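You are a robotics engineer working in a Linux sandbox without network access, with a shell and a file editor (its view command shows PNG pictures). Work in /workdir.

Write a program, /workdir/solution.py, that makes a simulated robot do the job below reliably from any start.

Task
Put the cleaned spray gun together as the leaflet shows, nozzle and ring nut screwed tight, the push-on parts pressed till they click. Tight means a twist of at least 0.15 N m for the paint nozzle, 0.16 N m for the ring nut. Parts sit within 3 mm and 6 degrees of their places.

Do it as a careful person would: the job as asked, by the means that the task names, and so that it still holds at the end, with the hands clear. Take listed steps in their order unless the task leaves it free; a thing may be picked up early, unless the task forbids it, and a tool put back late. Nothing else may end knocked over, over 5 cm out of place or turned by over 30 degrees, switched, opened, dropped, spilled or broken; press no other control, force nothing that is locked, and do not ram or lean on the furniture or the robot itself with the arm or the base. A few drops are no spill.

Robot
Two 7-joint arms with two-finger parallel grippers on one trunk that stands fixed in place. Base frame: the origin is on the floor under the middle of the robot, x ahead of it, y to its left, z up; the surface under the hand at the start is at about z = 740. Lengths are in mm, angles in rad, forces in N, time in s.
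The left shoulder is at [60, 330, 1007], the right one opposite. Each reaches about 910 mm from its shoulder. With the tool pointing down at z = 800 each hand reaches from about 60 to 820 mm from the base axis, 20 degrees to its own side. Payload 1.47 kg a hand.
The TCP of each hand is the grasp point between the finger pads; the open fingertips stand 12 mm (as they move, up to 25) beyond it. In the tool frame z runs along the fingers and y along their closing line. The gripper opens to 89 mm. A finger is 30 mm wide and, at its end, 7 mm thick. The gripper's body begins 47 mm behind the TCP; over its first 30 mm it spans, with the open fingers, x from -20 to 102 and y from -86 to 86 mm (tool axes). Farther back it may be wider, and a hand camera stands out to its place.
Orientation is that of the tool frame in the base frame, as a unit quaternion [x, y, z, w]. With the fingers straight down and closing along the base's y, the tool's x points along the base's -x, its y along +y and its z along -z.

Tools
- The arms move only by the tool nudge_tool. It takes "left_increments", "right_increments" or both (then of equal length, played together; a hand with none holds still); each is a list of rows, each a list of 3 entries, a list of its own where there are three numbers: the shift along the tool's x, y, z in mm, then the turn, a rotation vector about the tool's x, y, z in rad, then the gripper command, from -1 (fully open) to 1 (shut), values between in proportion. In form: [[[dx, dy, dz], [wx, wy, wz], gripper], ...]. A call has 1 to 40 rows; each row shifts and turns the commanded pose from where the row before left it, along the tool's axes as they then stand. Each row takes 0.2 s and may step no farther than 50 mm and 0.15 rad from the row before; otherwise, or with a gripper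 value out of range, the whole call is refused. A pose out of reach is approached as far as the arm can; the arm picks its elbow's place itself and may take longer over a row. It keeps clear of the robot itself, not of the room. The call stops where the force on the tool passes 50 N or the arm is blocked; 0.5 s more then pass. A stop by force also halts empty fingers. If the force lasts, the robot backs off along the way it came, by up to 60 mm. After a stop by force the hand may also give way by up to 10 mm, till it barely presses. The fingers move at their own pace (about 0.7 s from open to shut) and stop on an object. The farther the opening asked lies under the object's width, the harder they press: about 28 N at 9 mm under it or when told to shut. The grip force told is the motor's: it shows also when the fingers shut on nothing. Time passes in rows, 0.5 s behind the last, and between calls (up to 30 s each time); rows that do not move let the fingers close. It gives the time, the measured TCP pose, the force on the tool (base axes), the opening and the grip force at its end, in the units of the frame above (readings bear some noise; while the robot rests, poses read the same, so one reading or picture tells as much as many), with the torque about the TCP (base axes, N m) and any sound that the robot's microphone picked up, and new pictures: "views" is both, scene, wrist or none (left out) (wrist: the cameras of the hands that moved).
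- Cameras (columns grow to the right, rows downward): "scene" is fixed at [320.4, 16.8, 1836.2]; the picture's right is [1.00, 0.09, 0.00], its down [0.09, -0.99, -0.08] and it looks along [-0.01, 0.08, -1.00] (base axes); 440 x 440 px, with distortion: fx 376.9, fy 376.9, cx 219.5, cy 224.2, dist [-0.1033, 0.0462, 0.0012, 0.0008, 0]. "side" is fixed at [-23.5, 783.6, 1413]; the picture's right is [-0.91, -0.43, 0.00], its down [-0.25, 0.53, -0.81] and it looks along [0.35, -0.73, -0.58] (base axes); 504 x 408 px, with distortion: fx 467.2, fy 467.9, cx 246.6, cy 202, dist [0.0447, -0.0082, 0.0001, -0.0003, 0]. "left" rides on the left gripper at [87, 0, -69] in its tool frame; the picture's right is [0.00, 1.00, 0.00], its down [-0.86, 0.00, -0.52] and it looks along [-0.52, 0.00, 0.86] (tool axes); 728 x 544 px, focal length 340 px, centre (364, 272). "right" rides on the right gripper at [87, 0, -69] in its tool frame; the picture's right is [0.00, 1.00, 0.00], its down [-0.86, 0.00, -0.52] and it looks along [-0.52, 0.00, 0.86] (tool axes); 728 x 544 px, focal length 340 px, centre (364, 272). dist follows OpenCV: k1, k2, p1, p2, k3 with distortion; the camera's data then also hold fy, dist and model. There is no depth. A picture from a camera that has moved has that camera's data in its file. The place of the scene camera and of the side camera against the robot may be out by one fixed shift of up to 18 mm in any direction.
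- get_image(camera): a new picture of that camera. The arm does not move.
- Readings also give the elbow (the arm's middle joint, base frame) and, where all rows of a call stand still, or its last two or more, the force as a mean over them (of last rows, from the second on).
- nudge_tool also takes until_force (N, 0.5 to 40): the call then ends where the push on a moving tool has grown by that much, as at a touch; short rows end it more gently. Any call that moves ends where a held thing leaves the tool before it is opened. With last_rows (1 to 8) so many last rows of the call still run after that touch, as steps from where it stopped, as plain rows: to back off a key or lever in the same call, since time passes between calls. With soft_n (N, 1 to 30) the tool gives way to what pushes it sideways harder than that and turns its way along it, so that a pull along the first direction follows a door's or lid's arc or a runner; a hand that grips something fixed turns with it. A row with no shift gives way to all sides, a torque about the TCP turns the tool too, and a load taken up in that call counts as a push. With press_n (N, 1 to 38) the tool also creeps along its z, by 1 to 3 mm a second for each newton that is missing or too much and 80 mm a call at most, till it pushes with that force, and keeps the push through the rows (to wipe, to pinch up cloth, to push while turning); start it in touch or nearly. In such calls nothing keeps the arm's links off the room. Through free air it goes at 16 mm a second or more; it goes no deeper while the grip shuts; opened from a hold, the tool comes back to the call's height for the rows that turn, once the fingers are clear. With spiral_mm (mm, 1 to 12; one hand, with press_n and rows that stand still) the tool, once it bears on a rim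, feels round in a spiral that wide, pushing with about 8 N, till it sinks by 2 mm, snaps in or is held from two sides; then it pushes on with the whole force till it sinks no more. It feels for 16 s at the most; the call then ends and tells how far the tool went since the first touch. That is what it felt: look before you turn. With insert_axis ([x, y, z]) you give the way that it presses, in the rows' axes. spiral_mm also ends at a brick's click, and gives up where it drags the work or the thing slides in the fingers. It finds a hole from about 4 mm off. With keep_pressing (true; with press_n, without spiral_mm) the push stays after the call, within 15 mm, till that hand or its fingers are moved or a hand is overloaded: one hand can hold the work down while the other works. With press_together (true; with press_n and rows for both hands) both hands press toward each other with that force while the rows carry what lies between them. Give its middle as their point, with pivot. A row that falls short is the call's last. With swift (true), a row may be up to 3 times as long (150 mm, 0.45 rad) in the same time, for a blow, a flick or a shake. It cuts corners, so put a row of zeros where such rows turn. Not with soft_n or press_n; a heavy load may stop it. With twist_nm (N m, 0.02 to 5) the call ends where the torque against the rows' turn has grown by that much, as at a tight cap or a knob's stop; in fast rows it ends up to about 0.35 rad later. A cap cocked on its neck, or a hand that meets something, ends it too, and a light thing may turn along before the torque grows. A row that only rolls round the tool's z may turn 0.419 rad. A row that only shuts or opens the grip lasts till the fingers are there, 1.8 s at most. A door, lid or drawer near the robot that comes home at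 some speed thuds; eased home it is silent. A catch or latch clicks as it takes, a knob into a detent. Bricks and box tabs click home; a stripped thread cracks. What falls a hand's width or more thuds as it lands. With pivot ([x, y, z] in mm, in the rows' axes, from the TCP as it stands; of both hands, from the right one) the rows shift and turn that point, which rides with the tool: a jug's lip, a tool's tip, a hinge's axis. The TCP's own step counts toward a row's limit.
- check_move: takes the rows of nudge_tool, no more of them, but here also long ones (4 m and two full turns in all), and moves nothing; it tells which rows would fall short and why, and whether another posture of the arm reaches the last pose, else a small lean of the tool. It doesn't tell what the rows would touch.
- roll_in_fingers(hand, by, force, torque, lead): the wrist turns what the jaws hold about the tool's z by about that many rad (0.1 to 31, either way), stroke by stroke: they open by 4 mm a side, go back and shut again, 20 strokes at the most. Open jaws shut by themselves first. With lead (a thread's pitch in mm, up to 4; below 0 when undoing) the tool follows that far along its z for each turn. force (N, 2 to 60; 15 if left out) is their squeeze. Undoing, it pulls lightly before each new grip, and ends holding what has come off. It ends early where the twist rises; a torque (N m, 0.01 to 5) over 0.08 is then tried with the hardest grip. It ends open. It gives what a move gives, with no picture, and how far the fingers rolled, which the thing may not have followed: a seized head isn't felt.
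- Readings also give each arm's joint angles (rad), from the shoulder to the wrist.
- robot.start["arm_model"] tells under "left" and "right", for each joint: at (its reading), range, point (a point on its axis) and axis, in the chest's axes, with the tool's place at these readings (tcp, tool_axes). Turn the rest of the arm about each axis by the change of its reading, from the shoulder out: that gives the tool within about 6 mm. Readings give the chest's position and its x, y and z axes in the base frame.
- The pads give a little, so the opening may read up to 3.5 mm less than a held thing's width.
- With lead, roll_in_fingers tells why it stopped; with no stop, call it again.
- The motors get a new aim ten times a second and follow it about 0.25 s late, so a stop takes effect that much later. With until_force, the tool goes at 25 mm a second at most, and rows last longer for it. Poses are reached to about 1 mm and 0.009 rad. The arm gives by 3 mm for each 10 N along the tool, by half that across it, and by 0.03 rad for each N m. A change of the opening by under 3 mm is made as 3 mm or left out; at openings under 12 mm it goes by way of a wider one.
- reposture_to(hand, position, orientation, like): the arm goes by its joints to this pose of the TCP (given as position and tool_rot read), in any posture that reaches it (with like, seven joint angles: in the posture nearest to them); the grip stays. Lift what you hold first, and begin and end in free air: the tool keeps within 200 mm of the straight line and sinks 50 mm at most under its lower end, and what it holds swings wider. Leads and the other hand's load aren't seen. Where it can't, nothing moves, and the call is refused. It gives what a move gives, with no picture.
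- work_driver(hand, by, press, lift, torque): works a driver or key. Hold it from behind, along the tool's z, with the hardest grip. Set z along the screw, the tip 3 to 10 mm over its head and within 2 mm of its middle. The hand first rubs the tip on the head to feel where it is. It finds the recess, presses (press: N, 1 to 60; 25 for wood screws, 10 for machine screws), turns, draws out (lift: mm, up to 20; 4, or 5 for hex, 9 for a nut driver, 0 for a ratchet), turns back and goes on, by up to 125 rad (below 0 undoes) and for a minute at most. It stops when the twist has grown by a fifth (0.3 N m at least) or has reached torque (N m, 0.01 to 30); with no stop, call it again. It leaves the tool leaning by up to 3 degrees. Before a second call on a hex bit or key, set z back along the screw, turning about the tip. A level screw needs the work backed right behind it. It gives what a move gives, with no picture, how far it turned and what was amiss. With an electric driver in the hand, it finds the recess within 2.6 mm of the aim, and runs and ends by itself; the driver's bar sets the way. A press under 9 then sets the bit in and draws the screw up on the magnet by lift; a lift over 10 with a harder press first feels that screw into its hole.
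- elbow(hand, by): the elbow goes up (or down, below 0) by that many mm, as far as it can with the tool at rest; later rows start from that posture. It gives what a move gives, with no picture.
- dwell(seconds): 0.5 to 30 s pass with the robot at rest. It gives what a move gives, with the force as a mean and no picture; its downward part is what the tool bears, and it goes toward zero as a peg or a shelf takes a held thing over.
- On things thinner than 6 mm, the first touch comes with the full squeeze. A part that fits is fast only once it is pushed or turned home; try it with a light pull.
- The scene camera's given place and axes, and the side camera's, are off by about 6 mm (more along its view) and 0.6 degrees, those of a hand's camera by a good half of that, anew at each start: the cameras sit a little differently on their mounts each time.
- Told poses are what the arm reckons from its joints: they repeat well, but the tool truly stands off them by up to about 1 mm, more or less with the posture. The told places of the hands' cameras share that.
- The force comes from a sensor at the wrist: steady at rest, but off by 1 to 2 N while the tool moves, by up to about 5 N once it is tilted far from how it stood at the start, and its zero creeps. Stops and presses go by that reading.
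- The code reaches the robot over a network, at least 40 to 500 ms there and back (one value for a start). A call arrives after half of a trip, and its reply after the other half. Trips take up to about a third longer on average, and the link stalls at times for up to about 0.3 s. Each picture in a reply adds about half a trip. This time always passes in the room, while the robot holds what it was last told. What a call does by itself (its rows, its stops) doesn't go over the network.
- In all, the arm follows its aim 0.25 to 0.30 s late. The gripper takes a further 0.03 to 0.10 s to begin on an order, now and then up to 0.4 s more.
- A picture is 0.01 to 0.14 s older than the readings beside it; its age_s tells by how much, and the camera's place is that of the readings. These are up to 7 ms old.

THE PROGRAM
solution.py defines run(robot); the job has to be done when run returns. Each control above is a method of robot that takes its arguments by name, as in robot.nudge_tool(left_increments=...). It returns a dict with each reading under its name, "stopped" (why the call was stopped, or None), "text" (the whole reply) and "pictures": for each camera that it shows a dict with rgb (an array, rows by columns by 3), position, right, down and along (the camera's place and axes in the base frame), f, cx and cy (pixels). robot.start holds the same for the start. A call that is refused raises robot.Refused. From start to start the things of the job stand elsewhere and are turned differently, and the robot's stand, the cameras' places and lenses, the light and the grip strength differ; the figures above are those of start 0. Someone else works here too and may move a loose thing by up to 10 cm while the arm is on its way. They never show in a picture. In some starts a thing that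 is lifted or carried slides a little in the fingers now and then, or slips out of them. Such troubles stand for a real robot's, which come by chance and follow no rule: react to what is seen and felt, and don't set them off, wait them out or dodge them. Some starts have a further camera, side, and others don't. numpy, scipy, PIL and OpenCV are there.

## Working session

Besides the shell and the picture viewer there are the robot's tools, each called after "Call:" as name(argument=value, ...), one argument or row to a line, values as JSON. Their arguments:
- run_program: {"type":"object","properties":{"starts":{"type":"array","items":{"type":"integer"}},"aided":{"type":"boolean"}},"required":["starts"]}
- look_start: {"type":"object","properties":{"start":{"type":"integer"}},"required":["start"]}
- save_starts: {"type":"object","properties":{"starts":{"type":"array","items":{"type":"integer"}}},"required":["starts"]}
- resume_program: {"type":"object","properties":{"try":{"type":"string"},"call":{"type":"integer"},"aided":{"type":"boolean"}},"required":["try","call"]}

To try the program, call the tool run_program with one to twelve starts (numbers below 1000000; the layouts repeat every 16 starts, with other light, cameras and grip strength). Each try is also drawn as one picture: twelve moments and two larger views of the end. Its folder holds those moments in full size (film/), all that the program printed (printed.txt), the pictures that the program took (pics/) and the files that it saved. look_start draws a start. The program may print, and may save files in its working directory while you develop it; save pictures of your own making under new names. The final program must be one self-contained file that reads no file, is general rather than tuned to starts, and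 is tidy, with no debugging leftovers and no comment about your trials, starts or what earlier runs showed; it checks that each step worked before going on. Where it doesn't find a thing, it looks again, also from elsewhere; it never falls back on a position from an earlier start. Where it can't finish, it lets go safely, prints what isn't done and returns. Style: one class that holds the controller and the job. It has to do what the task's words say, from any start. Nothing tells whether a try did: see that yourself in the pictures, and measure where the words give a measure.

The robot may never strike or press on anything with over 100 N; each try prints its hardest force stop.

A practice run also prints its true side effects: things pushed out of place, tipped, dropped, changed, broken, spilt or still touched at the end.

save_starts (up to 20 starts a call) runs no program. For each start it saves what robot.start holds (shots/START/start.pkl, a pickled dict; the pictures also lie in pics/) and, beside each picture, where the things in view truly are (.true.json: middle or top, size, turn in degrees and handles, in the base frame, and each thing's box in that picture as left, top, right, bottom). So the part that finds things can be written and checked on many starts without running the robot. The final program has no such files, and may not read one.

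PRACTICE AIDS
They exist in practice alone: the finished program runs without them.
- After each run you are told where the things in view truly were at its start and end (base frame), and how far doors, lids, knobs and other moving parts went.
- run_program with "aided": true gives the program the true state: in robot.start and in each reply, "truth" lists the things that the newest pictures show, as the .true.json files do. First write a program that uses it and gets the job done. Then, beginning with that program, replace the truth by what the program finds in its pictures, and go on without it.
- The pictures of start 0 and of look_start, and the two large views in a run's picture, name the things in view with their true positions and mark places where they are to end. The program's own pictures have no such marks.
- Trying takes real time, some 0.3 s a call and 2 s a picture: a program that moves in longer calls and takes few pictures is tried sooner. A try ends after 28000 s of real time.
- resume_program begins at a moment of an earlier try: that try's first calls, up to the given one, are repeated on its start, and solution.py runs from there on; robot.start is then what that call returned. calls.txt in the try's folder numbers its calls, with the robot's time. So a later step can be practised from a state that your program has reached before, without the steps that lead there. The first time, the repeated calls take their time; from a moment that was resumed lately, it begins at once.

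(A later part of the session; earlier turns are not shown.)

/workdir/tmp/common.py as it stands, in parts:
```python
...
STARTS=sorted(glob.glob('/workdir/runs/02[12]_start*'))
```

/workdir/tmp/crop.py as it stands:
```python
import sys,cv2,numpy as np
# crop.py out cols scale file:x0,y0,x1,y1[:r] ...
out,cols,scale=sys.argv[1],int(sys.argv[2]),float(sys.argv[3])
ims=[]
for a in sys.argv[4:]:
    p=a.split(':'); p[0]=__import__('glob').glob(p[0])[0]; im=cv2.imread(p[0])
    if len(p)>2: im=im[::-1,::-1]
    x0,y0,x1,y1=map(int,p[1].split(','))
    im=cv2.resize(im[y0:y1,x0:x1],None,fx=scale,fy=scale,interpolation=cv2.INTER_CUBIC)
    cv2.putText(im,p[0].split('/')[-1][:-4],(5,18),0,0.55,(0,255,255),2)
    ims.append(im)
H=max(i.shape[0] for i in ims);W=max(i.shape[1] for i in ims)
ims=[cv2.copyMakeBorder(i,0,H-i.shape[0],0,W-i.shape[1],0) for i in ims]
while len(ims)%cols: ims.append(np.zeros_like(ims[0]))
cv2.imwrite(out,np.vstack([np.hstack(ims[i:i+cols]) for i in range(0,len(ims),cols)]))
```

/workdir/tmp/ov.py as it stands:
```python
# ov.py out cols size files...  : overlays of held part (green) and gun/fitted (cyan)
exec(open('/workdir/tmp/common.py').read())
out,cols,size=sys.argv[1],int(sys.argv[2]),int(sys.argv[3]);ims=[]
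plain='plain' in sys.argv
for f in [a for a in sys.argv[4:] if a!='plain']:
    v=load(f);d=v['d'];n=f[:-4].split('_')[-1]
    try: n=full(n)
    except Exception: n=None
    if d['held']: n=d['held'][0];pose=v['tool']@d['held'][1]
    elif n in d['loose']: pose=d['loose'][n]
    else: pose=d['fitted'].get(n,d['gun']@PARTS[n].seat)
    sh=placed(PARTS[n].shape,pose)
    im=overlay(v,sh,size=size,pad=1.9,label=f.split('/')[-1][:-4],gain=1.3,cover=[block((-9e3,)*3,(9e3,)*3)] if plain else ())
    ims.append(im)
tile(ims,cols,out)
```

View /workdir/runs/023_start3/film.png

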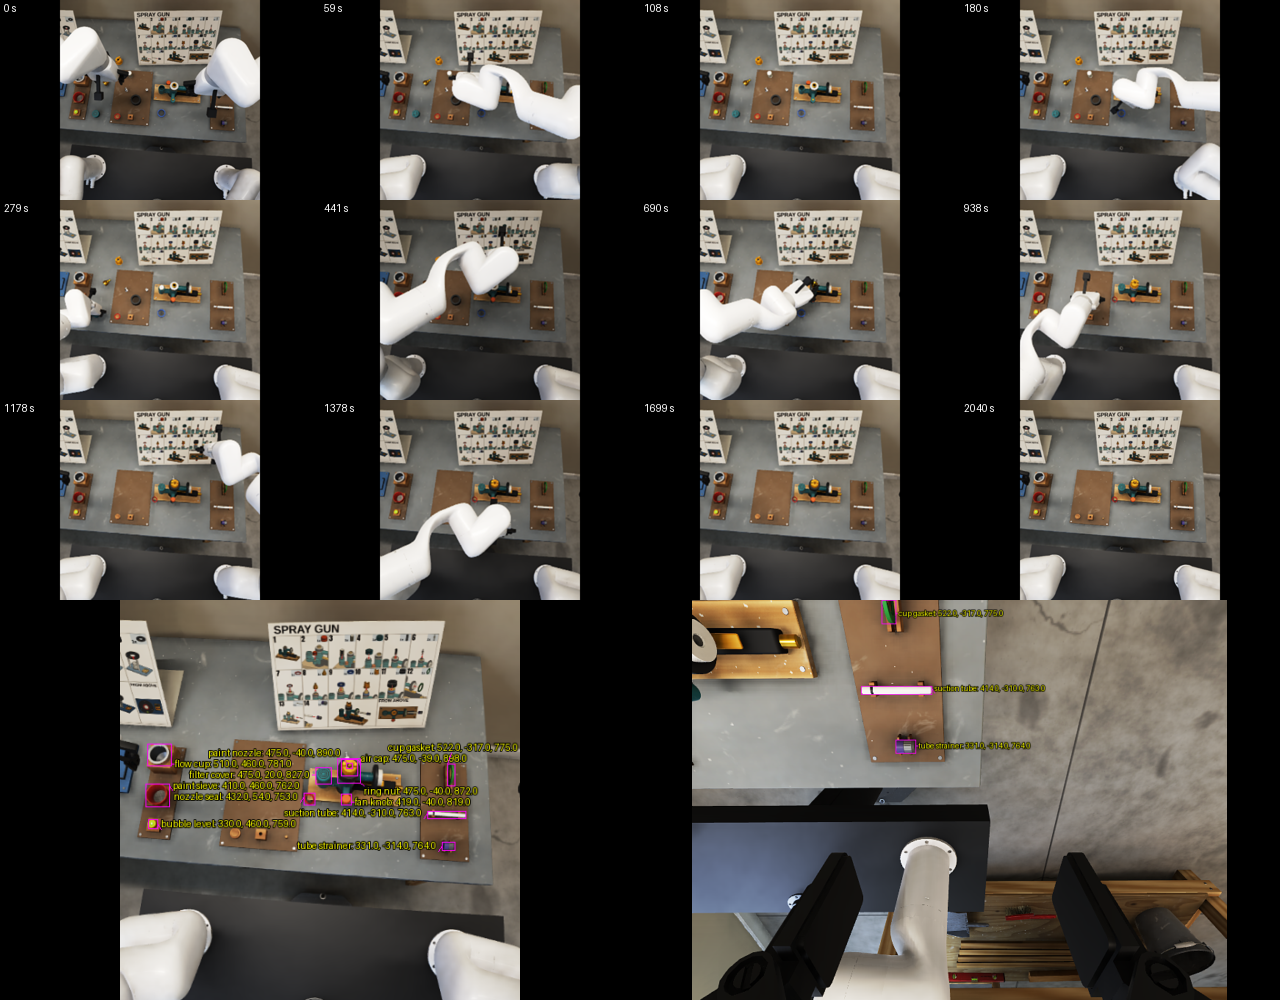

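```bash
cd /workdir && ./lg 023 170 | grep -v -e '^move .* True' -e '^look' -e '^grip' | awk '/===== paint nozzle/{p=1} /===== cup gasket/{c=1} c&&n++>22{exit} p{print}' | grep -v 'watch.* 0\.[5-9]' | head -150; ls runs/023_start3/my | head -120 | tr '\n' ' '
```

```text
===== paint nozzle t=635 real=369
CHECKPOINT nozzle 409 636.9
  plan paint nozzle left direct True lean 29 az -47 held [-10.06   0.    23.69] [ 0.87 -0.   -0.5 ] 2.3s
   watch paint nozzle 0.38
   watch paint nozzle 0.37
   watch paint nozzle 0.39
  CMP located paint nozzle err [-0.85 -1.58  1.56] tilt est 90.1 true 90.0
  CMP held w=30.0 s0=0.39 paint nozzle err [-0.31 -1.5   1.46] tilt est 90.2 true 90.0
  CMP held w=30.0 s0=0.39 paint nozzle err [-0.63 -1.22  1.19] tilt est 90.2 true 90.0
  CMP held w=30.0 s0=0.39 paint nozzle err [-1.8  -0.27  2.45] tilt est 0.4 true 0.0
  CMP held w=30.0 s0=0.39 paint nozzle err [-1.89 -0.21  2.74] tilt est 0.4 true 0.0
  CMP held w=30.0 s0=0.39 paint nozzle err [-1.76  0.49  2.72] tilt est 0.3 true 0.0
  CMP held w=30.0 s0=0.39 paint nozzle err [-2.88  0.07  2.2 ] tilt est 0.3 true 0.0
   >> nudge_tool STOP19
move left False [461.98 -29.49 890.38] [-0.57  0.57 27.33] [-1.1  0.3 -0.7] {'until_force': 2.5} STOP19 [0.319, 0.059, 0.405, 2.313, 2.99, 0.274, -3.035]
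  CMP held w=30.0 s0=0.39 paint nozzle err [-2.4   0.38  2.39] tilt est 0.3 true 0.0
   >> nudge_tool the left tool went since the first touch: [-6.0, 0.7, -5.8] | stopped in row 2 (left hand): it sank and bears again, or is held from two sides
  SLID [ 0.69  0.06 -0.73] 1.9 deg
  CMP held w=30.0 s0=0.39 paint nozzle err [-1.87 -0.36  2.01] tilt est 6.2 true 6.0
SETBACK paint nozzle it doesn't go on
  CMP held w=30.0 s0=0.39 paint nozzle err [-2.13 -0.02  1.93] tilt est 6.1 true 6.0
  CMP held w=30.0 s0=0.39 paint nozzle err [-1.73 -0.32  1.8 ] tilt est 0.1 true 0.0
  CMP held w=30.0 s0=0.39 paint nozzle err [-1.88 -0.5   1.99] tilt est 0.1 true 0.0
  CMP held w=30.0 s0=0.39 paint nozzle err [-2.04  0.3   1.9 ] tilt est 0.1 true 0.0
   >> nudge_tool STOP21
move left False [462.88 -30.02 891.02] [-0.19  0.47 25.05] [-0.7  0.  -0.7] {'until_force': 2.5} STOP21 [0.4, 0.073, 0.33, 2.279, 2.978, 0.22, -3.023]
  CMP held w=30.0 s0=0.39 paint nozzle err [-2.09  0.21  1.58] tilt est 0.1 true 0.0
   >> nudge_tool the left tool went since the first touch: [9.4, -4.8, -16.2] | stopped in row 2 (left hand): it sank and bears again, or is held from two sides
  SLID [ 0.86  0.1  -2.23] 13.1 deg
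  CMP held w=29.2 s0=0.39 paint nozzle err [-1.96 -0.2   2.4 ] tilt est 9.5 true 9.0
   >> nudge_tool heard: thud
SETBACK paint nozzle it doesn't go on
  CMP held w=29.2 s0=0.39 paint nozzle err [-2.28 -0.15  2.55] tilt est 9.5 true 9.0
  CMP held w=29.2 s0=0.39 paint nozzle err [-2.32 -0.51  1.97] tilt est 0.2 true 0.0
  CMP held w=29.2 s0=0.39 paint nozzle err [-1.9   0.47  2.14] tilt est 0.2 true 0.0
   >> nudge_tool STOP40
move left False [461.04 -28.46 885.21] [0.08 0.19 5.25] [ 0.2 -0.3 -1.8] {'until_force': 2.5} STOP40 [0.925, 0.112, -0.216, 2.48, 3.028, 0.695, -3.058]
  CMP held w=29.2 s0=0.39 paint nozzle err [-1.74 -0.1   2.32] tilt est 0.1 true 0.0
   >> nudge_tool the left tool went since the first touch: [0.0, 0.3, -1.0] | stopped in row 2 (left hand): it sank and bears again, or is held from two sides
  SLID [ 0.24  0.05 -2.08] 3.1 deg
  CMP held w=28.5 s0=0.39 paint nozzle err [-2.32  0.12  2.43] tilt est 0.6 true 0.0
  TRUE seat miss [1.63 0.12 2.02] tilt 0 yaw 27.0
  seat paint nozzle score 0.54 height 3.0 tilt 1.4 [-0.16  0.33] yaw -0.0
   >> roll_in_fingers fingers rolled: 13.998 | strokes: 6
   >> roll_in_fingers fingers rolled: 4.59 | strokes: 4 | stopped: the twist at the wrist rose to the torque asked for
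  TRUE seat miss [ 1.63  0.12 -0.98] tilt 0 yaw 33.0
  seat paint nozzle score 0.48 height 0.4 tilt 1.0 [ 0.06 -0.26] yaw -0.0
===== air baffle t=836 real=488
CHECKPOINT baffle 478 837.9
  plan air baffle right direct True lean 0 az 90 held [ 0.    0.   25.27] [ 0. -0. -1.] 1.6s
  CMP located air baffle err [-1.96 -0.25  0.76] tilt est 0.0 true 0.0
  CMP held w=40.8 s0=0.46 air baffle err [-1.6   0.44  1.44] tilt est 0.1 true 0.0
  CMP held w=40.8 s0=0.46 air baffle err [-1.6   0.01  1.77] tilt est 0.1 true 0.0
  CMP held w=40.8 s0=0.46 air baffle err [-1.08  0.51  1.55] tilt est 0.1 true 0.0
  CMP held w=40.8 s0=0.46 air baffle err [-1.42  0.38  1.06] tilt est 0.2 true 0.0
  CMP held w=40.8 s0=0.46 air baffle err [-2.06  0.46  0.86] tilt est 0.1 true 0.0
  CMP held w=40.8 s0=0.46 air baffle err [-1.76  0.21  1.08] tilt est 0.3 true 1.0
  CMP held w=40.8 s0=0.46 air baffle err [-1.51 -0.04  1.49] tilt est 0.3 true 1.0
   >> nudge_tool STOP12
move right False [472.81 -40.36 887.94] [0.4  0.48 3.67] [-0.3 -0.2  0.3] {'until_force': 2.5} STOP12 [-0.141, 0.286, 0.805, 2.012, -0.262, 0.941, 0.278]
  CMP held w=40.8 s0=0.46 air baffle err [-1.48  0.57  1.33] tilt est 0.4 true 0.0
  TRUE seat miss [ 2.63  0.12 -0.78] tilt 0 yaw -178.0
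  seat air baffle score 0.60 height -0.7 tilt 0.9 [0.05 0.16] yaw 0.0
===== air cap t=886 real=513
CHECKPOINT cap 513 887.3
  plan air cap left direct True lean 0 az 0 held [ 0.   0.  34.3] [ 0. -0. -1.] 1.6s
   watch air cap 0.33
   watch air cap 0.32
  CMP located air cap err [-1.82 -0.88  0.62] tilt est 0.0 true 0.0
  CMP held w=35.5 s0=0.27 air cap err [-1.73 -0.52  0.39] tilt est 0.2 true 0.0
  SLID [-0.7   0.12  1.73] 1.8 deg
  CMP held w=35.2 s0=0.27 air cap err [-3.65 -0.24 -1.1 ] tilt est 2.0 true 0.0
  CMP held w=35.2 s0=0.27 air cap err [-1.93  1.33 -0.99] tilt est 0.3 true 2.0
  CMP held w=35.2 s0=0.27 air cap err [-2.51  0.83 -1.7 ] tilt est 0.2 true 2.0
   >> nudge_tool STOP35
move left False [474.92 -42.27 913.1 ] [0.59 1.91 6.24] [-1.4 -0.4 -0.3] {'until_force': 2.5} STOP35 [0.265, 0.412, 0.552, 1.696, -0.241, 1.14, -0.086]
  CMP held w=35.2 s0=0.27 air cap err [-1.88  1.21 -0.95] tilt est 0.2 true 2.0
   >> nudge_tool the left tool went since the first touch: [-0.7, 0.7, -7.3] | stopped in row 2 (left hand): it sank and bears again, or is held from two sides
  CMP held w=35.2 s0=0.27 air cap err [-2.69  0.52 -1.44] tilt est 0.5 true 0.0
  TRUE seat miss [ 2.63  0.12 -0.58] tilt 0 yaw 91.0
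  seat air cap score 0.46 height 0.0 tilt 0.3 [ 0.06 -0.57] yaw -0.1
===== ring nut t=932 real=539
CHECKPOINT nut 544 933.6
  plan ring nut left direct True lean 0 az -30 held [ 0.    0.   28.04] [ 0. -0. -1.] 0.4s
   watch ring nut 0.35
   watch ring nut 0.35
  CMP located ring nut err [-2.08 -0.42  1.05] tilt est 0.0 true 0.0
  CMP held w=53.5 s0=0.26 ring nut err [-0.53 -0.49  1.86] tilt est 0.5 true 0.0
  CMP held w=53.5 s0=0.26 ring nut err [-0.6  -0.59  1.03] tilt est 0.5 true 0.0
  CMP held w=53.5 s0=0.26 ring nut err [-0.24 -0.44  1.56] tilt est 0.1 true 0.0
  CMP held w=53.5 s0=0.26 ring nut err [-0.13 -0.34  1.36] tilt est 0.1 true 0.0
   >> nudge_tool STOP19
move left False [472.95 -39.59 889.72] [-0.43 -0.08  5.07] [-1.3 -0.1 -0.6] {'until_force': 2.5} STOP19 [0.422, 0.379, 0.347, 1.784, -0.147, 1.016, 0.042]
  SLID [ 1.1   0.04 -0.02] 2.4 deg
  CMP held w=53.5 s0=0.26 ring nut err [ 0.23 -1.29  1.23] tilt est 2.5 true 1.0
   >> nudge_tool the left tool went since the first touch: [-0.2, 0.2, -0.2] | stopped in row 2 (left hand): it sank and bears again, or is held from two sides
  CMP held w=53.5 s0=0.26 ring nut err [-0.23 -0.77  2.03] tilt est 3.5 true 0.0
  TRUE seat miss [1.63 0.12 5.37] tilt 0 yaw -99.0
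  seat ring nut score 0.49 height 5.8 tilt 1.0 [-0.15  0.17] yaw -0.0
   >> roll_in_fingers fingers rolled: 13.998 | strokes: 6
   >> roll_in_fingers fingers rolled: 4.032 | strokes: 4 | stopped: the twist at the wrist rose to the torque asked for
  TRUE seat miss [1.63 0.12 0.37] tilt 0 yaw -95.0
  seat ring nut score 0.53 height -0.0 tilt 0.3 [ 0.2  -0.02] yaw -0.0
===== cup gasket t=1065 real=600
CHECKPOINT gasket 583 1067.0
  plan cup gasket right direct True lean 0 az 90 held [-10.5    0.    17.72] [ 1. -0. -0.] 1.4s
   watch tube strainer 0.33
  CMP located cup gasket err [-2.13 -0.9   0.81] tilt est 90.6 true 90.0
  CMP held w=56.5 s0=0.70 cup gasket err [-2.3  -0.51  0.93] tilt est 90.6 true 90.0
SETBACK cup gasket it isn't in the fingers
  SEARCH ['cup gasket']
   candidate cup gasket 0.29 [  47.81 -282.56   73.19] [ 0.02  1.   -0.01]
   candidate cup gasket 0.30 [  54.08 -274.4    73.66] [ 0.01  1.   -0.02]
   candidate cup gasket 0.13 [  35.29 -298.42   27.9 ] [-0. -0.  1.]
   candidate cup gasket 0.28 [  46.96 -287.74   76.02] [ 0.05  1.   -0.03]
   candidate cup gasket 0.43 [  48.2  -286.13   37.38] [-0.   -0.99 -0.14]
SETBACK cup gasket it isn't to be found
  SEARCH ['cup gasket']
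   candidate cup gasket 0.32 [  45.97 -272.97   68.43] [-0.    1.    0.02]
   candidate cup gasket 0.34 [  56.67 -274.4    73.27] [-0.    1.   -0.03]
001_set_up_.pkl 001_set_up_.png 002_calibrate_.pkl 002_calibrate_.png 003_calibrate_.pkl 003_calibrate_.png 004_calibrate_.pkl 004_calibrate_.png 005_calibrate_.pkl 005_calibrate_.png 006_calibrate_.pkl 006_calibrate_.png 007_calibrate_.pkl 007_calibrate_.png 008_calibrate_.pkl 008_calibrate_.png 009_calibrate_.pkl 009_calibrate_.png 010_calibrate_.pkl 010_calibrate_.png 011_calibrate_.pkl 011_calibrate_.png 012_calibrate_.pkl 012_calibrate_.png 013_calibrate_.pkl 013_calibrate_.png 014_calibrate_.pkl 014_calibrate_.png 015_calibrate_.pkl 015_calibrate_.png 016_calibrate_.pkl 016_calibrate_.png 017_calibrate_.pkl 017_calibrate_.png 018_calibrate_.pkl 018_calibrate_.png 019_calibrate_.pkl 019_calibrate_.png 020_overlook_.pkl 020_overlook_.png 021_overlook_.pkl 021_overlook_.png 022_overlook_.pkl 022_overlook_.png 023_overlook_.pkl 023_overlook_.png 024_overlook_.pkl 024_overlook_.png 025_overlook_.pkl 025_overlook_.png 026_overlook_.pkl 026_overlook_.png 027_overlook_.pkl 027_overlook_.png 028_overlook_.pkl 028_overlook_.png 029_overlook_.pkl 029_overlook_.png 030_overlook_knob.pkl 030_overlook_knob.png 031_pick_knob.pkl 031_pick_knob.png 032_pick_knob.pkl 032_pick_knob.png 033_close_on_knob.pkl 033_close_on_knob.png 034_pick_knob.pkl 034_pick_knob.png 035_bring_knob.pkl 035_bring_knob.png 036_bring_knob.pkl 036_bring_knob.png 037_insert_knob.pkl 037_insert_knob.png 038_insert_knob.pkl 038_insert_knob.png 039_put_on_knob.pkl 039_put_on_knob.png 040_press_knob.pkl 040_press_knob.png 041_make_fast_knob.pkl 041_make_fast_knob.png 042_overlook_filter.pkl 042_overlook_filter.png 043_regroup_filter.pkl 043_regroup_filter.png 044_overlook_filter.pkl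 044_overlook_filter.png 045_overlook_filter.pkl 045_overlook_filter.png 046_overlook_filter.pkl 046_overlook_filter.png 047_overlook_filter.pkl 047_overlook_filter.png 048_pick_filter.pkl 048_pick_filter.png 049_pick_filter.pkl 049_pick_filter.png 050_close_on_filter.pkl 050_close_on_filter.png 051_pick_filter.pkl 051_pick_filter.png 052_bring_filter.pkl 052_bring_filter.png 053_bring_filter.pkl 053_bring_filter.png 054_insert_filter.pkl 054_insert_filter.png 055_put_on_filter.pkl 055_put_on_filter.png 056_overlook_cover.pkl 056_overlook_cover.png 057_pick_cover.pkl 057_pick_cover.png 058_pick_cover.pkl 058_pick_cover.png 059_close_on_cover.pkl 059_close_on_cover.png 060_pick_cover.pkl 060_pick_cover.png 
```

```bash
cd /workdir && M=runs/023_start3/my; python3 tmp/ov.py tmp/o.png 4 320 $M/*close_on_knob.png $M/034*.png $M/*close_on_stem.png $M/*pick_stem.png $(ls $M/*close_on_seal.png | head -2) $M/*close_on_cap.png $M/*close_on_nut.png $M/*close_on_gasket.png $M/*close_on_spring.png plain; ls $M/*stem*.png $M/*gasket*.png | head -20
```

```text
runs/023_start3/my/077_overlook_stem.png
runs/023_start3/my/078_pick_stem.png
runs/023_start3/my/079_pick_stem.png
runs/023_start3/my/080_close_on_stem.png
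runs/023_start3/my/081_pick_stem.png
runs/023_start3/my/082_bring_stem.png
runs/023_start3/my/083_bring_stem.png
runs/023_start3/my/084_insert_stem.png
runs/023_start3/my/085_put_on_stem.png
runs/023_start3/my/086_regroup_stem.png
runs/023_start3/my/087_find_stem.png
runs/023_start3/my/209_overlook_gasket.png
runs/023_start3/my/210_pick_gasket.png
runs/023_start3/my/211_pick_gasket.png
runs/023_start3/my/212_close_on_gasket.png
runs/023_start3/my/213_pick_gasket.png
runs/023_start3/my/214_regroup_gasket.png
runs/023_start3/my/215_overlook_gasket.png
runs/023_start3/my/216_overlook_gasket.png
runs/023_start3/my/217_overlook_gasket.png
```

View /workdir/tmp/o.png

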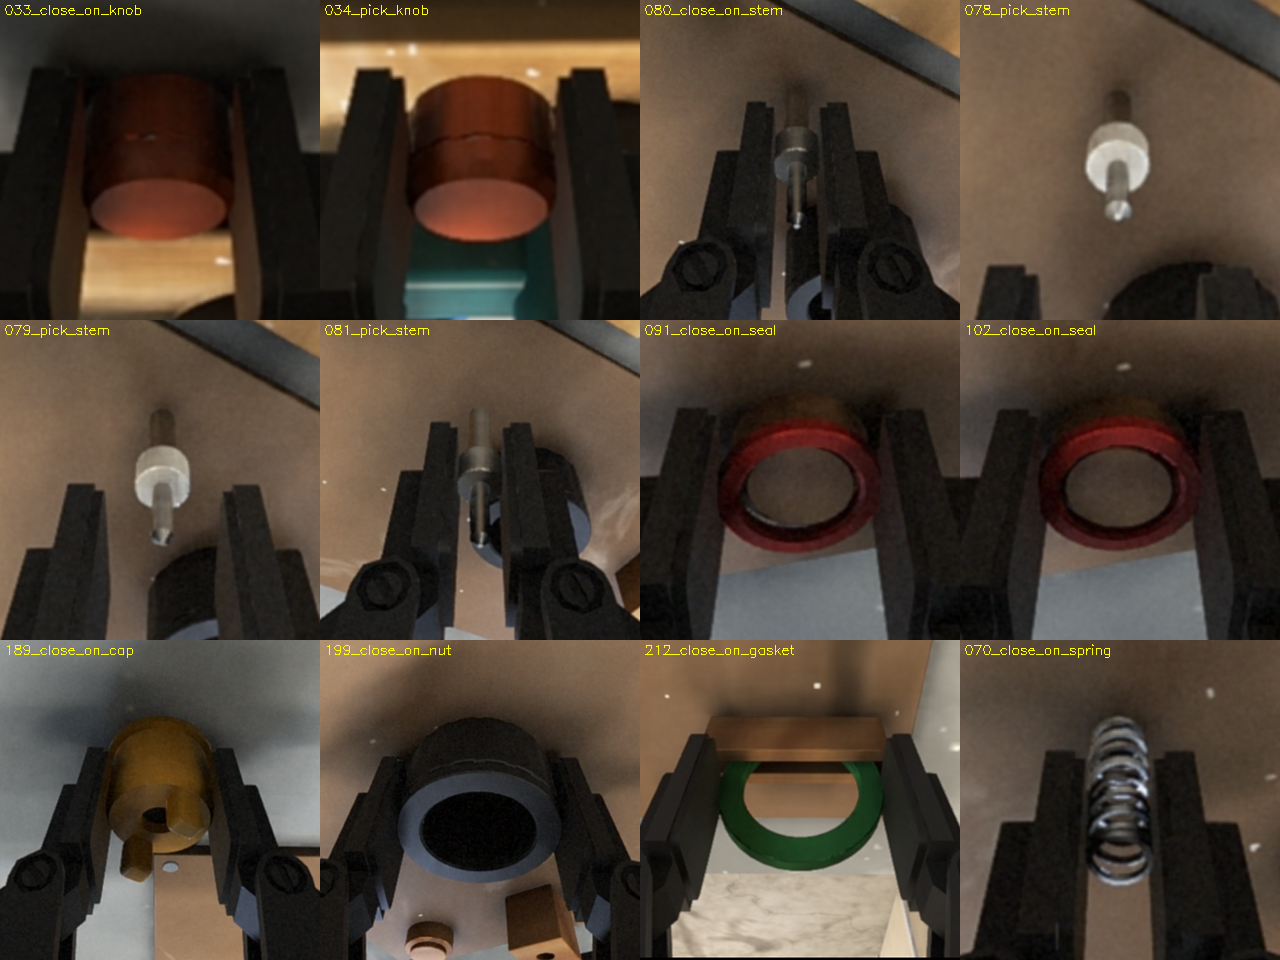

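```bash
cd /workdir && ./lg 023 200 | awk '/===== nozzle seal/{p=1} p&&n++<45{print}' | grep -e grip -e '^move' -e SETB -e heard | cut -c1-150| head -24;  ./lg 023 200 | awk '/===== cup gasket/{p=1} p&&n++<25{print}' | grep -e grip -e '^move' -e SETB| cut -c1-150; ls tmp/*.py; grep -l -i -e gasket runs/0[01]*/log.txt runs/020*/log.txt runs/0[01]*/printed.txt; grep -l -i -e seal runs/0[01]*/log.txt runs/020*/log.txt
```

```text
move left True [236.97 239.87 989.85] [ 0.74  0.81 -0.08] [-0.7 -0.8 -0.2]   
grip left 41 41.2 0.1 [-0.7 -0.4 -0.4]
move left True [323.18 239.85 837.47] [-0.4   1.12  0.21] [-0.9 -0.3 -0.3]   
move left True [323.22 240.05 802.51] [-0.34 -0.34  0.36] [-0.7 -0.3  0.1]   
move left True [323.14 240.01 777.5 ] [ 0.67 -0.71  0.43] [-0.4 -0.6  0.2] {'until_force': 3}  
grip left 29.3 30.5 2.0 [-0.4 -0.6 -0.1]
move left True [323.81 239.78 817.74] [-0.2  0.6 -0.2] [-0.7 -0.2 -0.3]   
move left True [471.46 -38.26 975.47] [-0.5  -0.92 -1.2 ] [-0.6  0.1  0.1]   
SETBACK nozzle seal it isn't in the fingers
move left True [473.37 -40.12 926.64] [0.24 1.02 0.68] [-0.7 -0.4 -0.2]   
grip left 88.8 88.8 0.0 [-0.5 -0.3 -0.3]
move left True [384.64  39.99 955.83] [ 0.27 -1.06 -0.27] [-0.3 -0.1 -0.6]   
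move left True [514.64 -40.01 955.83] [ 0.21  0.08 -0.44] [-0.7 -0.2 -0.8]   
move left True [ 514.86  -39.89 1070.  ] [ 0.1  -0.4  -0.43] [-0.6 -0.4 -0.6]   
move right True [ 384.64 -120.01  955.83] [ 0.26 -0.97 -0.73] [ 0.2 -1.5 -1.1]   
grip right 88.8 88.8 0.0 [ 0.4 -1.7 -0.9]
move right True [ 384.59 -121.11 1070.  ] [ 0.9  -0.6   0.62] [ 0.3 -1.4 -1.2]   
move left True [237.67 238.86 989.57] [ 1.08 -0.45 -0.7 ] [-0.6 -0.2 -0.2]   
move left True [ 471.61  -39.35 1070.  ] [ 0.4  -0.9   0.28] [-1.1 -0.4  0.2]   
move right True [ 482.69 -317.57  955.83] [ 0.31 -0.69 -0.3 ] [-0.4 -1.8 -1. ]   
grip right 88.8 88.8 0.0 [-0.7 -1.7 -0.8]
grip right 67.9 68.0 0.0 [-0.8 -1.7 -0.8]
move right True [ 521.32 -309.42  853.61] [-0.17  1.38 -0.59] [-0.7 -1.  -0.3]   
move right True [ 521.02 -309.13  818.44] [ 0.81 -0.65  0.96] [-0.6 -0.5 -0.1]   
move right True [ 520.86 -309.5   793.43] [-0.42  0.09  0.54] [-0.8 -0.6  0.1] {'until_force': 3}  
grip right 56.0 56.5 1.1 [-0.8 -0.8 -0.2]
move right True [ 521.09 -309.58  834.12] [-0.9 -0.1 -0.9] [-1.1 -0.8 -0.6]   
tmp/bundle.py
tmp/common.py
tmp/crop.py
tmp/d1.py
tmp/d2.py
tmp/d3.py
tmp/d4.py
tmp/d5.py
tmp/d6.py
tmp/dlib.py
tmp/dtruth.py
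tmp/full.py
tmp/grid.py
tmp/gunfit.py
tmp/gunfit2.py
tmp/gunfit3.py
tmp/handview.py
tmp/mont.py
tmp/off.py
tmp/offline.py
tmp/ortho.py
tmp/ov.py
tmp/parts.py
tmp/sideview.py
tmp/t1.py
tmp/t10.py
tmp/t11.py
tmp/t12.py
tmp/t13.py
tmp/t14.py
tmp/t15.py
tmp/t16.py
tmp/t17.py
tmp/t18.py
tmp/t19.py
tmp/t2.py
tmp/t20.py
tmp/t21.py
tmp/t22.py
tmp/t23.py
tmp/t3.py
tmp/t4.py
tmp/t5.py
tmp/t6.py
tmp/t7.py
tmp/t8.py
tmp/t9.py
tmp/v0.py
runs/008_start3/log.txt
runs/017_start3/log.txt
runs/018_start3/log.txt
runs/006_start3/log.txt
runs/008_start3/log.txt
runs/011_start3/log.txt
runs/013_start3/log.txt
runs/014_start3/log.txt
```

```bash
cd /workdir && for r in 011 013 014 017 018; do echo "--- $r"; ./lg $r 140 | grep -v '^look' | awk '/seal|gasket/{p=1} p{print}' | grep -i -e grip -e TRUTH -e heard -e left.the| head -24; done; cat tmp/d5.py | head -60
```

```text
--- 011
grip left 28.6 30.5 5.0 [-0.4 -0.7  0. ]
grip left 0 30.5 26.3 [-0.4 -0.4 -0.1]
   >> nudge_tool stopped in row 4 (left hand): the held thing left the tool
grip left 41.6 42.0 0.0 [-0.3 -0.1 -0.3]
TRUTH nozzle seal [-148.68  272.95   15.25] foot/top [ 5. 28.] tilt 30 yaw -90.0
--- 013
grip left 30 30.5 0.1 [-0.3 -0.7 -0.5]
TRUTH nozzle seal [-150.68  280.95   16.25] foot/top [15. 19.] tilt 0 yaw -89.0
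grip left 27 30.0 10.2 [-0.5 -0.7 -0.4]
TRUTH nozzle seal [-150.68  280.95   16.25] foot/top [15. 19.] tilt 0 yaw -89.0
grip left 24 30.0 16.4 [-0.5 -0.6 -0.2]
TRUTH nozzle seal [-150.68  280.95   16.25] foot/top [15. 19.] tilt 0 yaw -89.0
grip left 20 30.0 27.2 [-0.7 -0.7 -0.3]
TRUTH nozzle seal [-150.68  280.95   16.25] foot/top [15. 19.] tilt 0 yaw -89.0
grip left 0 30.0 26.5 [-0.4 -0.8 -0.3]
TRUTH nozzle seal [-150.68  280.95   16.25] foot/top [15. 19.] tilt 0 yaw -89.0
--- 014
TRUTH nozzle seal [-149.68  279.95   21.25] foot/top [20. 25.] tilt 1 yaw -87.0
TRUTH nozzle seal [-152.68  280.95   71.25] foot/top [70. 74.] tilt 1 yaw -87.0
TRUTH nozzle seal [  2.32   0.95 133.25] foot/top [122. 145.] tilt 27 yaw -103.0
grip left 41.6 42.0 0.1 [-0.3 -0.8 -0.1]
TRUTH nozzle seal [  2.32   0.95 133.25] foot/top [123. 145.] tilt 27 yaw -103.0
grip left 24.5 24.8 0.0 [-0.4 -0.5 -0.6]
TRUTH nozzle seal [  0.32   0.95 132.25] foot/top [123. 142.] tilt 23 yaw -116.0
TRUTH nozzle seal [  0.32   0.95 132.25] foot/top [123. 142.] tilt 23 yaw -116.0
TRUTH nozzle seal [  0.32   0.95 132.25] foot/top [123. 142.] tilt 23 yaw -116.0
TRUTH nozzle seal [  0.32   0.95 132.25] foot/top [123. 142.] tilt 23 yaw -116.0
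TRUTH nozzle seal [  0.32   0.95 132.25] foot/top [123. 142.] tilt 23 yaw -116.0
TRUTH nozzle seal [ -0.68  -0.05 154.25] foot/top [145. 165.] tilt 23 yaw -116.0
   >> nudge_tool stops so far: 1, the hardest at 50 N | stopped in row 2 (left hand): the held thing left the tool
move left False [ 476.25  -39.92 1000.  ] [ 0.2  0.7 -0.5] [-0.6 -0.2 -0.2]  stopped in row 2 (left hand): the held thing left the tool[-1.5
grip left 26.6 30.0 17.1 [-1.1 -0.8  0. ]
grip left 0 30.0 27.3 [-0.9 -1.  -0.1]
TRUTH paint nozzle [ 58.32 339.95  65.25] foot/top [52. 81.] tilt 90 yaw 43.0
TRUTH paint nozzle [ -0.68  -0.05 152.25] foot/top [132. 174.] tilt 0 yaw 45.0
grip left 39.6 39.5 0.0 [ 0.  -0.5 -0.5]
TRUTH paint nozzle [ -0.68  -0.05 152.25] foot/top [132. 174.] tilt 0 yaw 45.0
--- 017
grip right 56 56.8 1.1 [-0.4 -0.4  0.1]
TRUTH cup gasket [  46.32 -277.05   34.25] foot/top [ 1. 68.] tilt 90 yaw -180.0
grip right 52 52.0 0.7 [-0.4 -0.5  0.3]
TRUTH cup gasket [  46.32 -277.05   33.25] foot/top [-1. 70.] tilt 90 yaw -180.0
grip right 46 46.8 1.0 [ 0.  -0.6  0.8]
TRUTH cup gasket [  46.32 -277.05   33.25] foot/top [-2. 70.] tilt 90 yaw -180.0
--- 018
TRUTH cup gasket [  46.32 -278.05   64.25] foot/top [32. 98.] tilt 90 yaw -180.0
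TRUTH cup gasket [  25.32 -194.05    6.25] foot/top [-1. 15.] tilt 9 yaw 22.0
TRUTH cup gasket [  25.32 -194.05    6.25] foot/top [-1. 15.] tilt 9 yaw 22.0
grip right 67.9 68.0 0.0 [-0.1 -0.4  0. ]
TRUTH cup gasket [  25.32 -194.05    6.25] foot/top [-1. 15.] tilt 9 yaw 22.0
grip right 7.1 10.0 18.5 [-0.2 -0.5  0.2]
grip right 0 10.0 18.2 [ 0.  -0.6  0.1]
TRUTH suction tube [  -0.68 -139.05   98.25] foot/top [ 94. 105.] tilt 90 yaw 0.0
TRUTH suction tube [  -0.68 -123.05   99.25] foot/top [ 94. 105.] tilt 90 yaw 0.0
TRUTH suction tube [  -0.68 -123.05   99.25] foot/top [ 94. 106.] tilt 90 yaw -1.0
TRUTH suction tube [  -0.68 -123.05   99.25] foot/top [ 94. 106.] tilt 90 yaw -3.0
TRUTH suction tube [  -0.68 -123.05   98.25] foot/top [ 94. 105.] tilt 90 yaw 0.0
   >> nudge_tool heard: snap
TRUTH suction tube [  -0.68 -122.05   98.25] foot/top [ 93. 106.] tilt 91 yaw 5.0
grip right 20.1 19.5 0.0 [-0.3 -0.6  0. ]
TRUTH suction tube [  -0.68 -122.05   99.25] foot/top [ 94. 106.] tilt 90 yaw 0.0
grip right 18 20.8 16.0 [-1.1  0.5  0.3]
grip right 0 20.8 27.2 [ 0.8  0.9 -0.1]
TRUTH tube strainer [   0.32 -191.05   99.25] foot/top [ 89. 111.] tilt 90 yaw -178.0
TRUTH tube strainer [  -0.68 -175.05  100.25] foot/top [ 89. 112.] tilt 90 yaw -178.0
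TRUTH tube strainer [   0.32 -175.05  100.25] foot/top [ 90. 112.] tilt 89 yaw -170.0
TRUTH tube strainer [   0.32 -175.05  100.25] foot/top [ 90. 112.] tilt 89 yaw -165.0
   >> nudge_tool heard: snap
TRUTH tube strainer [   0.32 -174.05  100.25] foot/top [ 89. 112.] tilt 89 yaw -170.0
exec(open('/workdir/tmp/dlib.py').read())
def step(j,h,d):
    r=j.call('nudge_tool',**{h+'_increments':j.rows(h,[np.eye(4),frame((0,0,d))])});print('step',d,j.force(h),j.reading[h+'_ft_torque'],j.tool(h)[:3,3]-j.gun[:3,3])
def run(robot):
    j=Dev(robot)
    try:
        j.restore('/workdir/runs/016_start3/my/ck_cap.ck')
        n='air cap';p=PARTS[n];h='left';seat=j.gun@p.seat
        for off in ((0,0,0),(1,-1.5,0),(-2,3,0)):
            j.move(h,[shifted(j.aim[h],off)]);start=j.aim[h]
            advance(j,h,seat,-2,step=1,until_force=2.5);j.held_in(j.look(h));j.true(n)
            if height(j,h,seat)[2]>2:
                r=still(j,h,2,press_n=10,spiral_mm=3);print([ (k,v) for k,v in r.items() if not k.startswith(('left','right','chest','text','pictures','truth'))])
                print(height(j,h,seat))
                for i in range(8): step(j,h,-1)
                j.held_in(j.look(h));j.true(n)
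            j.move(h,[backed(j.aim[h],36)],step=5);j.look(h);j.line_up(h,p.lead+5)
        advance(j,h,seat,-2,step=1,until_force=2.5);j.look(h)
        for i in range(6): step(j,h,1)
        for i in range(7): step(j,h,-1)
    except Exception: traceback.print_exc(file=sys.stdout)
```

```bash
cd /workdir && ls runs/013_start3/my/*.png runs/014_start3/my/*.png runs/017_start3/my/*.png | tr '\n' ' '; ./lg 013 170 | tail -32; ./lg 014 170 | head -40
```

```text
runs/013_start3/my/046_after_stem.png runs/013_start3/my/047_pressed_cover.png runs/013_start3/my/048_pressed_knob.png runs/013_start3/my/049_run_seal.png runs/013_start3/my/050_run_seal.png runs/013_start3/my/051_w30.png runs/013_start3/my/052_w27.png runs/013_start3/my/053_w24.png runs/013_start3/my/054_w20.png runs/013_start3/my/055_w0.png runs/014_start3/my/051_run_seal.png runs/014_start3/my/052_run_seal.png runs/014_start3/my/053_line_up_seal.png runs/014_start3/my/054_line_up_seal.png runs/014_start3/my/055_run_seal.png runs/014_start3/my/056_after_seal.png runs/014_start3/my/057_pressed_seal.png runs/014_start3/my/058_pick_nozzle.png runs/014_start3/my/059_pick_nozzle.png runs/014_start3/my/060_pick_nozzle.png runs/014_start3/my/061_line_up_nozzle.png runs/014_start3/my/062_line_up_nozzle.png runs/014_start3/my/063_run_nozzle.png runs/014_start3/my/064_after_nozzle.png runs/017_start3/my/096_run_nut.png runs/017_start3/my/097_roll.png runs/017_start3/my/098_roll.png runs/017_start3/my/099_roll.png runs/017_start3/my/100_curve_nut.png runs/017_start3/my/101_run_gasket.png runs/017_start3/my/102_run_gasket.png runs/017_start3/my/103_w56_gasket.png runs/017_start3/my/104_w52_gasket.png runs/017_start3/my/105_w46_gasket.png move left False [419.68 -40.   846.02] [ 0.53 -0.41  7.42] [-0.1 -0.4  0.1] {'until_force':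 3, 'step': 3} STOP4 [0.08, 0.396, 0.778, 2.007, -0.365, 0.88, -2.606]
still {'press_n': 8} [-2.7  2.6  8.6] [0.19, 0.08, 0.0] 0.0 [-55.57  -0.76 112.49] None 243.7
TRUTH fan knob [-56.68  -0.05  79.25] foot/top [71. 88.] tilt 0 yaw -164.0
still {'press_n': 14} [-4.8  4.8 14.3] [0.28, 0.13, 0.0] 0.0 [-55.57  -0.96 112.39] None 245.7
TRUTH fan knob [-56.68  -0.05  79.25] foot/top [71. 88.] tilt 1 yaw -164.0
   >> nudge_tool heard: snap
still {'press_n': 20} [-7.5  7.7 20.6] [0.3, 0.13, -0.05] 0.0 [-55.77  -0.86 111.29] None 247.6
TRUTH fan knob [-56.68  -0.05  78.25] foot/top [70. 87.] tilt 0 yaw -163.0
look left my/048_pressed_knob
TRUTH fan knob [-56.68  -0.05  78.25] foot/top [70. 87.] tilt 0 yaw -162.0
move left True [ 419.8   -40.19 1000.  ] [ 0.    0.2  -0.46] [-0.3 -0.5 -0.7]   
move left True [325.   240.   806.57] [-1.2  -0.29  0.97] [-0.4 -0.8 -0.3]   
look left my/049_run_seal
move left True [322.69 240.63 775.85] [0.12 0.58 0.28] [-0.3 -0.6 -0.2] {'step': 10}  
look left my/050_run_seal
[ 0.11  0.39 21.74]
CHECKPOINT sealpre 187 261.4
grip left 30 30.5 0.1 [-0.3 -0.7 -0.5]
look left my/051_w30
TRUTH nozzle seal [-150.68  280.95   16.25] foot/top [15. 19.] tilt 0 yaw -89.0
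grip left 27 30.0 10.2 [-0.5 -0.7 -0.4]
look left my/052_w27
TRUTH nozzle seal [-150.68  280.95   16.25] foot/top [15. 19.] tilt 0 yaw -89.0
grip left 24 30.0 16.4 [-0.5 -0.6 -0.2]
look left my/053_w24
TRUTH nozzle seal [-150.68  280.95   16.25] foot/top [15. 19.] tilt 0 yaw -89.0
grip left 20 30.0 27.2 [-0.7 -0.7 -0.3]
look left my/054_w20
TRUTH nozzle seal [-150.68  280.95   16.25] foot/top [15. 19.] tilt 0 yaw -89.0
grip left 0 30.0 26.5 [-0.4 -0.8 -0.3]
look left my/055_w0
TRUTH nozzle seal [-150.68  280.95   16.25] foot/top [15. 19.] tilt 0 yaw -89.0
grip left 0 30.0 28.3 [-0.6 -0.6 -0.4]
move left True [322.72 241.   778.02] [-0.31 -0.33 -1.  ] [-1.5 -2.5 -4.9]   
28.0
move left True [322.63 241.02 780.02] [ 0.59 -0.96 -1.8 ] [ 3.  -4.2 -9.4]   
27.2
move left True [322.54 241.05 782.01] [ 0.58 -0.98 -3.79] [  6.6  -4.6 -16.6]   
27.2
move left True [322.45 241.08 784.01] [ 0.67 -1.01 -5.69] [  9.1  -5.1 -23.3]   
27.2
   >> nudge_tool stops so far: 1, the hardest at 50 N | stopped in row 1 (left hand): the force on the tool passed its limit at 50 N (the readings are from after the stop
move left False [322.35 241.11 786.01] [ 0.66 -0.14 -2.69] [ 0.8 -0.2  0.9]  stopped in row 1 (left hand): the force on the tool passed its limit at 50 N (the readings ar
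14.0
   >> nudge_tool stops so far: 1, the hardest at 50 N
move left True [322.92 241.01 785.32] [ 0.2  -0.44 -0.1 ] [-0.5 -0.9 -0.3]   
14.0
look left my/051_run_seal
held [-0.04  0.22 21.83] [ -0.41  -0.07 -57.3 ] -> [ 1.52  0.26 24.24] [ -1.28  -0.07 -57.29] 0.17
TRUTH nozzle seal [-149.68  279.95   21.25] foot/top [20. 25.] tilt 1 yaw -87.0
   >> nudge_tool stops so far: 1, the hardest at 50 N
move left True [320.44 241.98 834.99] [-0.56 -0.14 -0.13] [-0.4 -0.6 -0.3]   
look left my/052_run_seal
held [ 1.52  0.26 24.24] [ -1.28  -0.07 -57.29] -> [ 2.04  0.15 24.43] [  1.97  -0.1  -57.27] 0.26
TRUTH nozzle seal [-152.68  280.95   71.25] foot/top [70. 74.] tilt 1 yaw -87.0
seating [473.72 -37.85 894.59] lean 1.9728084369987695 az -44.8319106567273
   >> nudge_tool stops so far: 1, the hardest at 50 N
move left True [473.72 -37.85 946.09] [ 0.34 -0.57 -0.22] [-0.4 -0.6 -0.3]   
look left my/053_line_up_seal
held [ 2.04  0.15 24.43] [  1.97  -0.1  -57.27] -> [ 2.26  0.08 24.09] [  1.83  -0.13 -57.27] 0.19
line [ 0.16 -0.69  7.69] gun [ 0.19  0.04 -0.42]
   >> nudge_tool stops so far: 1, the hardest at 50 N
move left True [473.81 -37.77 938.33] [ 0.23  0.61 -0.23] [-0.4 -0.8 -0.2]   
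look left my/054_line_up_seal
held [ 2.26  0.08 24.09] [  1.83  -0.13 -57.27] -> [ 2.48  0.14 23.85] [  1.56  -0.11 -57.28] 0.18
line [0.4  0.05 0.15] gun [ 0.01 -0.01 -0.71]
   >> nudge_tool stops so far: 1, the hardest at 50 N
move left True [473.53 -37.76 937.81] [-0.91  0.02  0.13] [-0.6 -0.4 -0.2]   
   >> dwell stops so far: 1, the hardest at 50 N
CHECKPOINT seal 204 278.1
   >> nudge_tool stops so far: 1, the hardest at 50 N | STOP6
move left False [473.53 -37.74 893.18] [-0.51 -0.4  31.95] [-0.6 -0.9  0.4] {'step': 3, 'until_force': 3} STOP6 [-1.52, -0.515, 2.077, 1.778, 0.497, 1.119, -0.384]
```

```bash
cd /workdir && python3 tmp/crop.py tmp/o.png 4 1.45 runs/013_start3/my/050*.png:254,270,474,470 runs/013_start3/my/055*.png:254,270,474,470 runs/014_start3/my/051*.png:254,270,474,470 runs/014_start3/my/052*.png:254,270,474,470 runs/014_start3/my/054*.png:254,270,474,470 runs/014_start3/my/056*.png:254,200,474,400 runs/023_start3/my/092*.png:254,270,474,470 runs/023_start3/my/103*.png:254,270,474,470 runs/017_start3/my/103*.png:254,270,474,470 runs/017_start3/my/104*.png:254,270,474,470 runs/017_start3/my/105*.png:254,270,474,470 runs/023_start3/my/213*.png:254,230,474,430
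```

```text
(no output)
```

View /workdir/tmp/o.png

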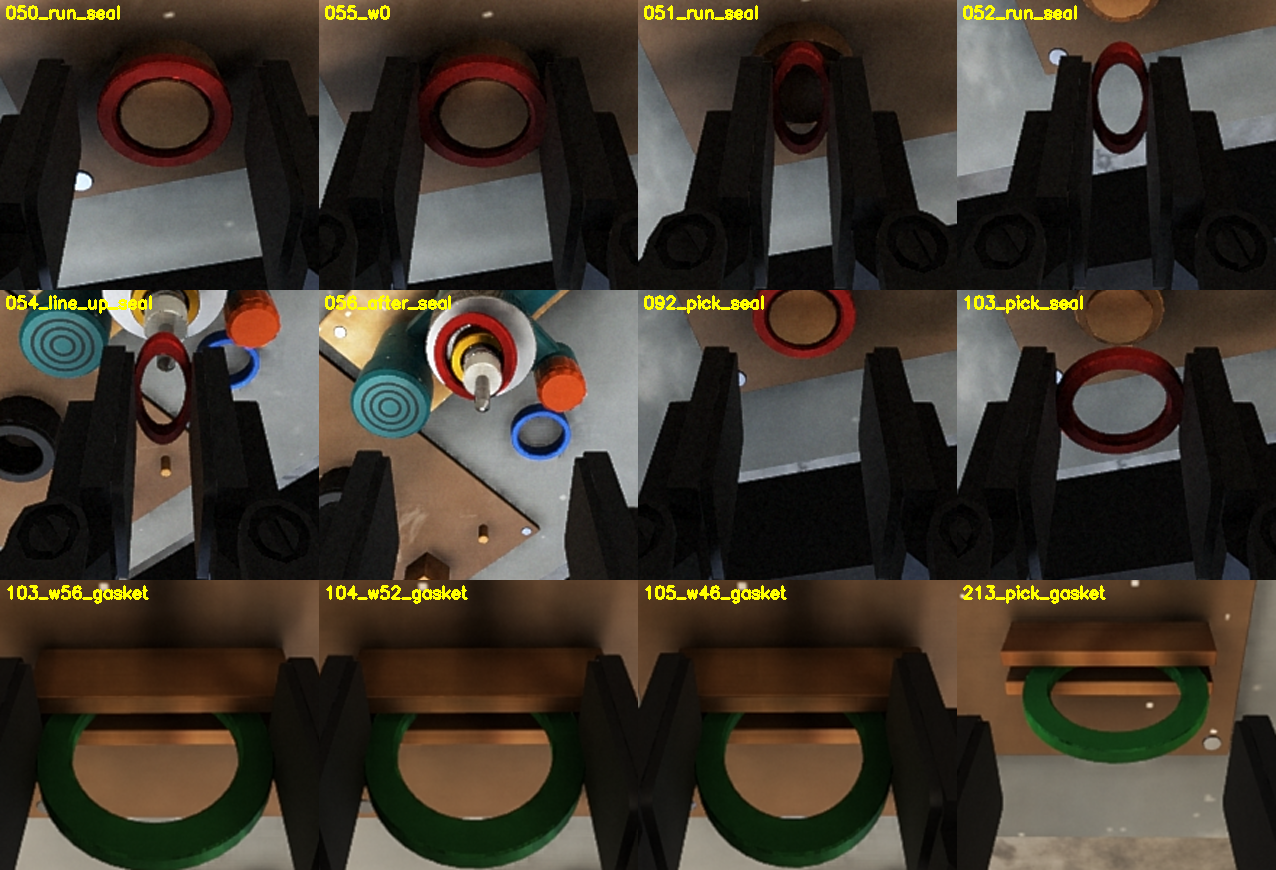

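```bash
cd /workdir && grep dwell runs/023_start3/calls.txt | head -14; cat > tmp/t24.py <<'E'
exec(open('/workdir/tmp/common.py').read())
for f in ['runs/023_start3/my/080_close_on_stem.png','runs/023_start3/my/033_close_on_knob.png','runs/023_start3/my/022_overlook_.png']+[sorted(glob.glob(d+'/my/*calib*.png'))[k] for d in STARTS[:16:2] for k in(0,7)]:
    im=cv2.imread(f).astype(np.float32);soft=cv2.GaussianBlur(im,(0,0),1.0)
    g=np.sqrt((cv2.Sobel(soft,-1,1,0)**2+cv2.Sobel(soft,-1,0,1)**2).sum(2))/8;b=soft.mean(2)
    print(f[5:],'med %.2f'%np.median(g),[ '%.2f'%np.percentile(g[(b>=lo)&(b<hi)],25) if ((b>=lo)&(b<hi)).sum()>500 else '-' for lo,hi in((0,10),(10,20),(20,35),(35,60),(60,100),(100,150),(150,220))])
E
python3 tmp/t24.py
```

```text
68 152.0 s dwell
114 211.2 s dwell
153 265.2 s dwell
198 319.1 s dwell
227 360.9 s dwell
259 403.4 s dwell
409 636.9 s dwell
478 837.9 s dwell
513 887.3 s dwell
544 933.6 s dwell
583 1067.0 s dwell
023_start3/my/080_close_on_stem.png med 1.49 ['0.83', '0.85', '0.99', '0.97', '1.11', '0.95', '0.98']
023_start3/my/033_close_on_knob.png med 0.75 ['0.33', '0.40', '1.01', '0.43', '0.38', '0.58', '0.90']
023_start3/my/022_overlook_.png med 1.10 ['0.32', '0.34', '0.38', '0.39', '0.94', '0.72', '0.53']
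dir/runs/021_start16/my/002_calibrate_.png med 1.32 ['0.45', '0.40', '0.63', '0.50', '1.26', '0.73', '0.55']
dir/runs/021_start16/my/015_calibrate_.png med 1.36 ['0.55', '0.53', '0.60', '0.59', '1.00', '0.85', '0.75']
dir/runs/021_start18/my/002_calibrate_.png med 1.44 ['0.55', '0.39', '0.53', '0.45', '1.55', '0.69', '0.77']
dir/runs/021_start18/my/015_calibrate_.png med 2.00 ['1.00', '0.91', '1.11', '0.94', '2.23', '1.48', '1.18']
dir/runs/021_start20/my/002_calibrate_.png med 1.23 ['0.39', '0.31', '0.40', '0.49', '2.23', '0.72', '0.57']
dir/runs/021_start20/my/015_calibrate_.png med 1.44 ['0.47', '0.45', '0.53', '0.64', '1.92', '0.89', '0.73']
dir/runs/021_start22/my/002_calibrate_.png med 1.50 ['0.70', '0.50', '0.82', '0.62', '1.74', '1.19', '0.67']
dir/runs/021_start22/my/015_calibrate_.png med 1.22 ['0.50', '0.48', '0.86', '0.57', '0.90', '0.80', '0.69']
dir/runs/022_start24/my/002_calibrate_.png med 1.44 ['0.53', '0.48', '0.83', '0.64', '1.60', '1.10', '0.65']
dir/runs/022_start24/my/015_calibrate_.png med 1.26 ['0.34', '0.32', '2.23', '0.50', '0.75', '0.72', '0.61']
dir/runs/022_start26/my/002_calibrate_.png med 1.57 ['0.70', '0.75', '0.74', '1.27', '1.00', '0.97', '0.92']
dir/runs/022_start26/my/015_calibrate_.png med 1.97 ['0.93', '0.86', '0.90', '1.00', '1.19', '1.41', '1.15']
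dir/runs/022_start28/my/002_calibrate_.png med 1.42 ['0.49', '0.31', '1.60', '0.49', '1.94', '0.86', '0.60']
dir/runs/022_start28/my/015_calibrate_.png med 1.38 ['0.62', '0.50', '2.79', '0.74', '1.11', '0.84', '0.72']
dir/runs/022_start30/my/002_calibrate_.png med 1.26 ['0.34', '0.38', '0.40', '0.76', '0.94', '0.76', '0.61']
dir/runs/022_start30/my/015_calibrate_.png med 1.74 ['0.80', '0.85', '0.98', '1.01', '2.30', '1.13', '0.96']
```

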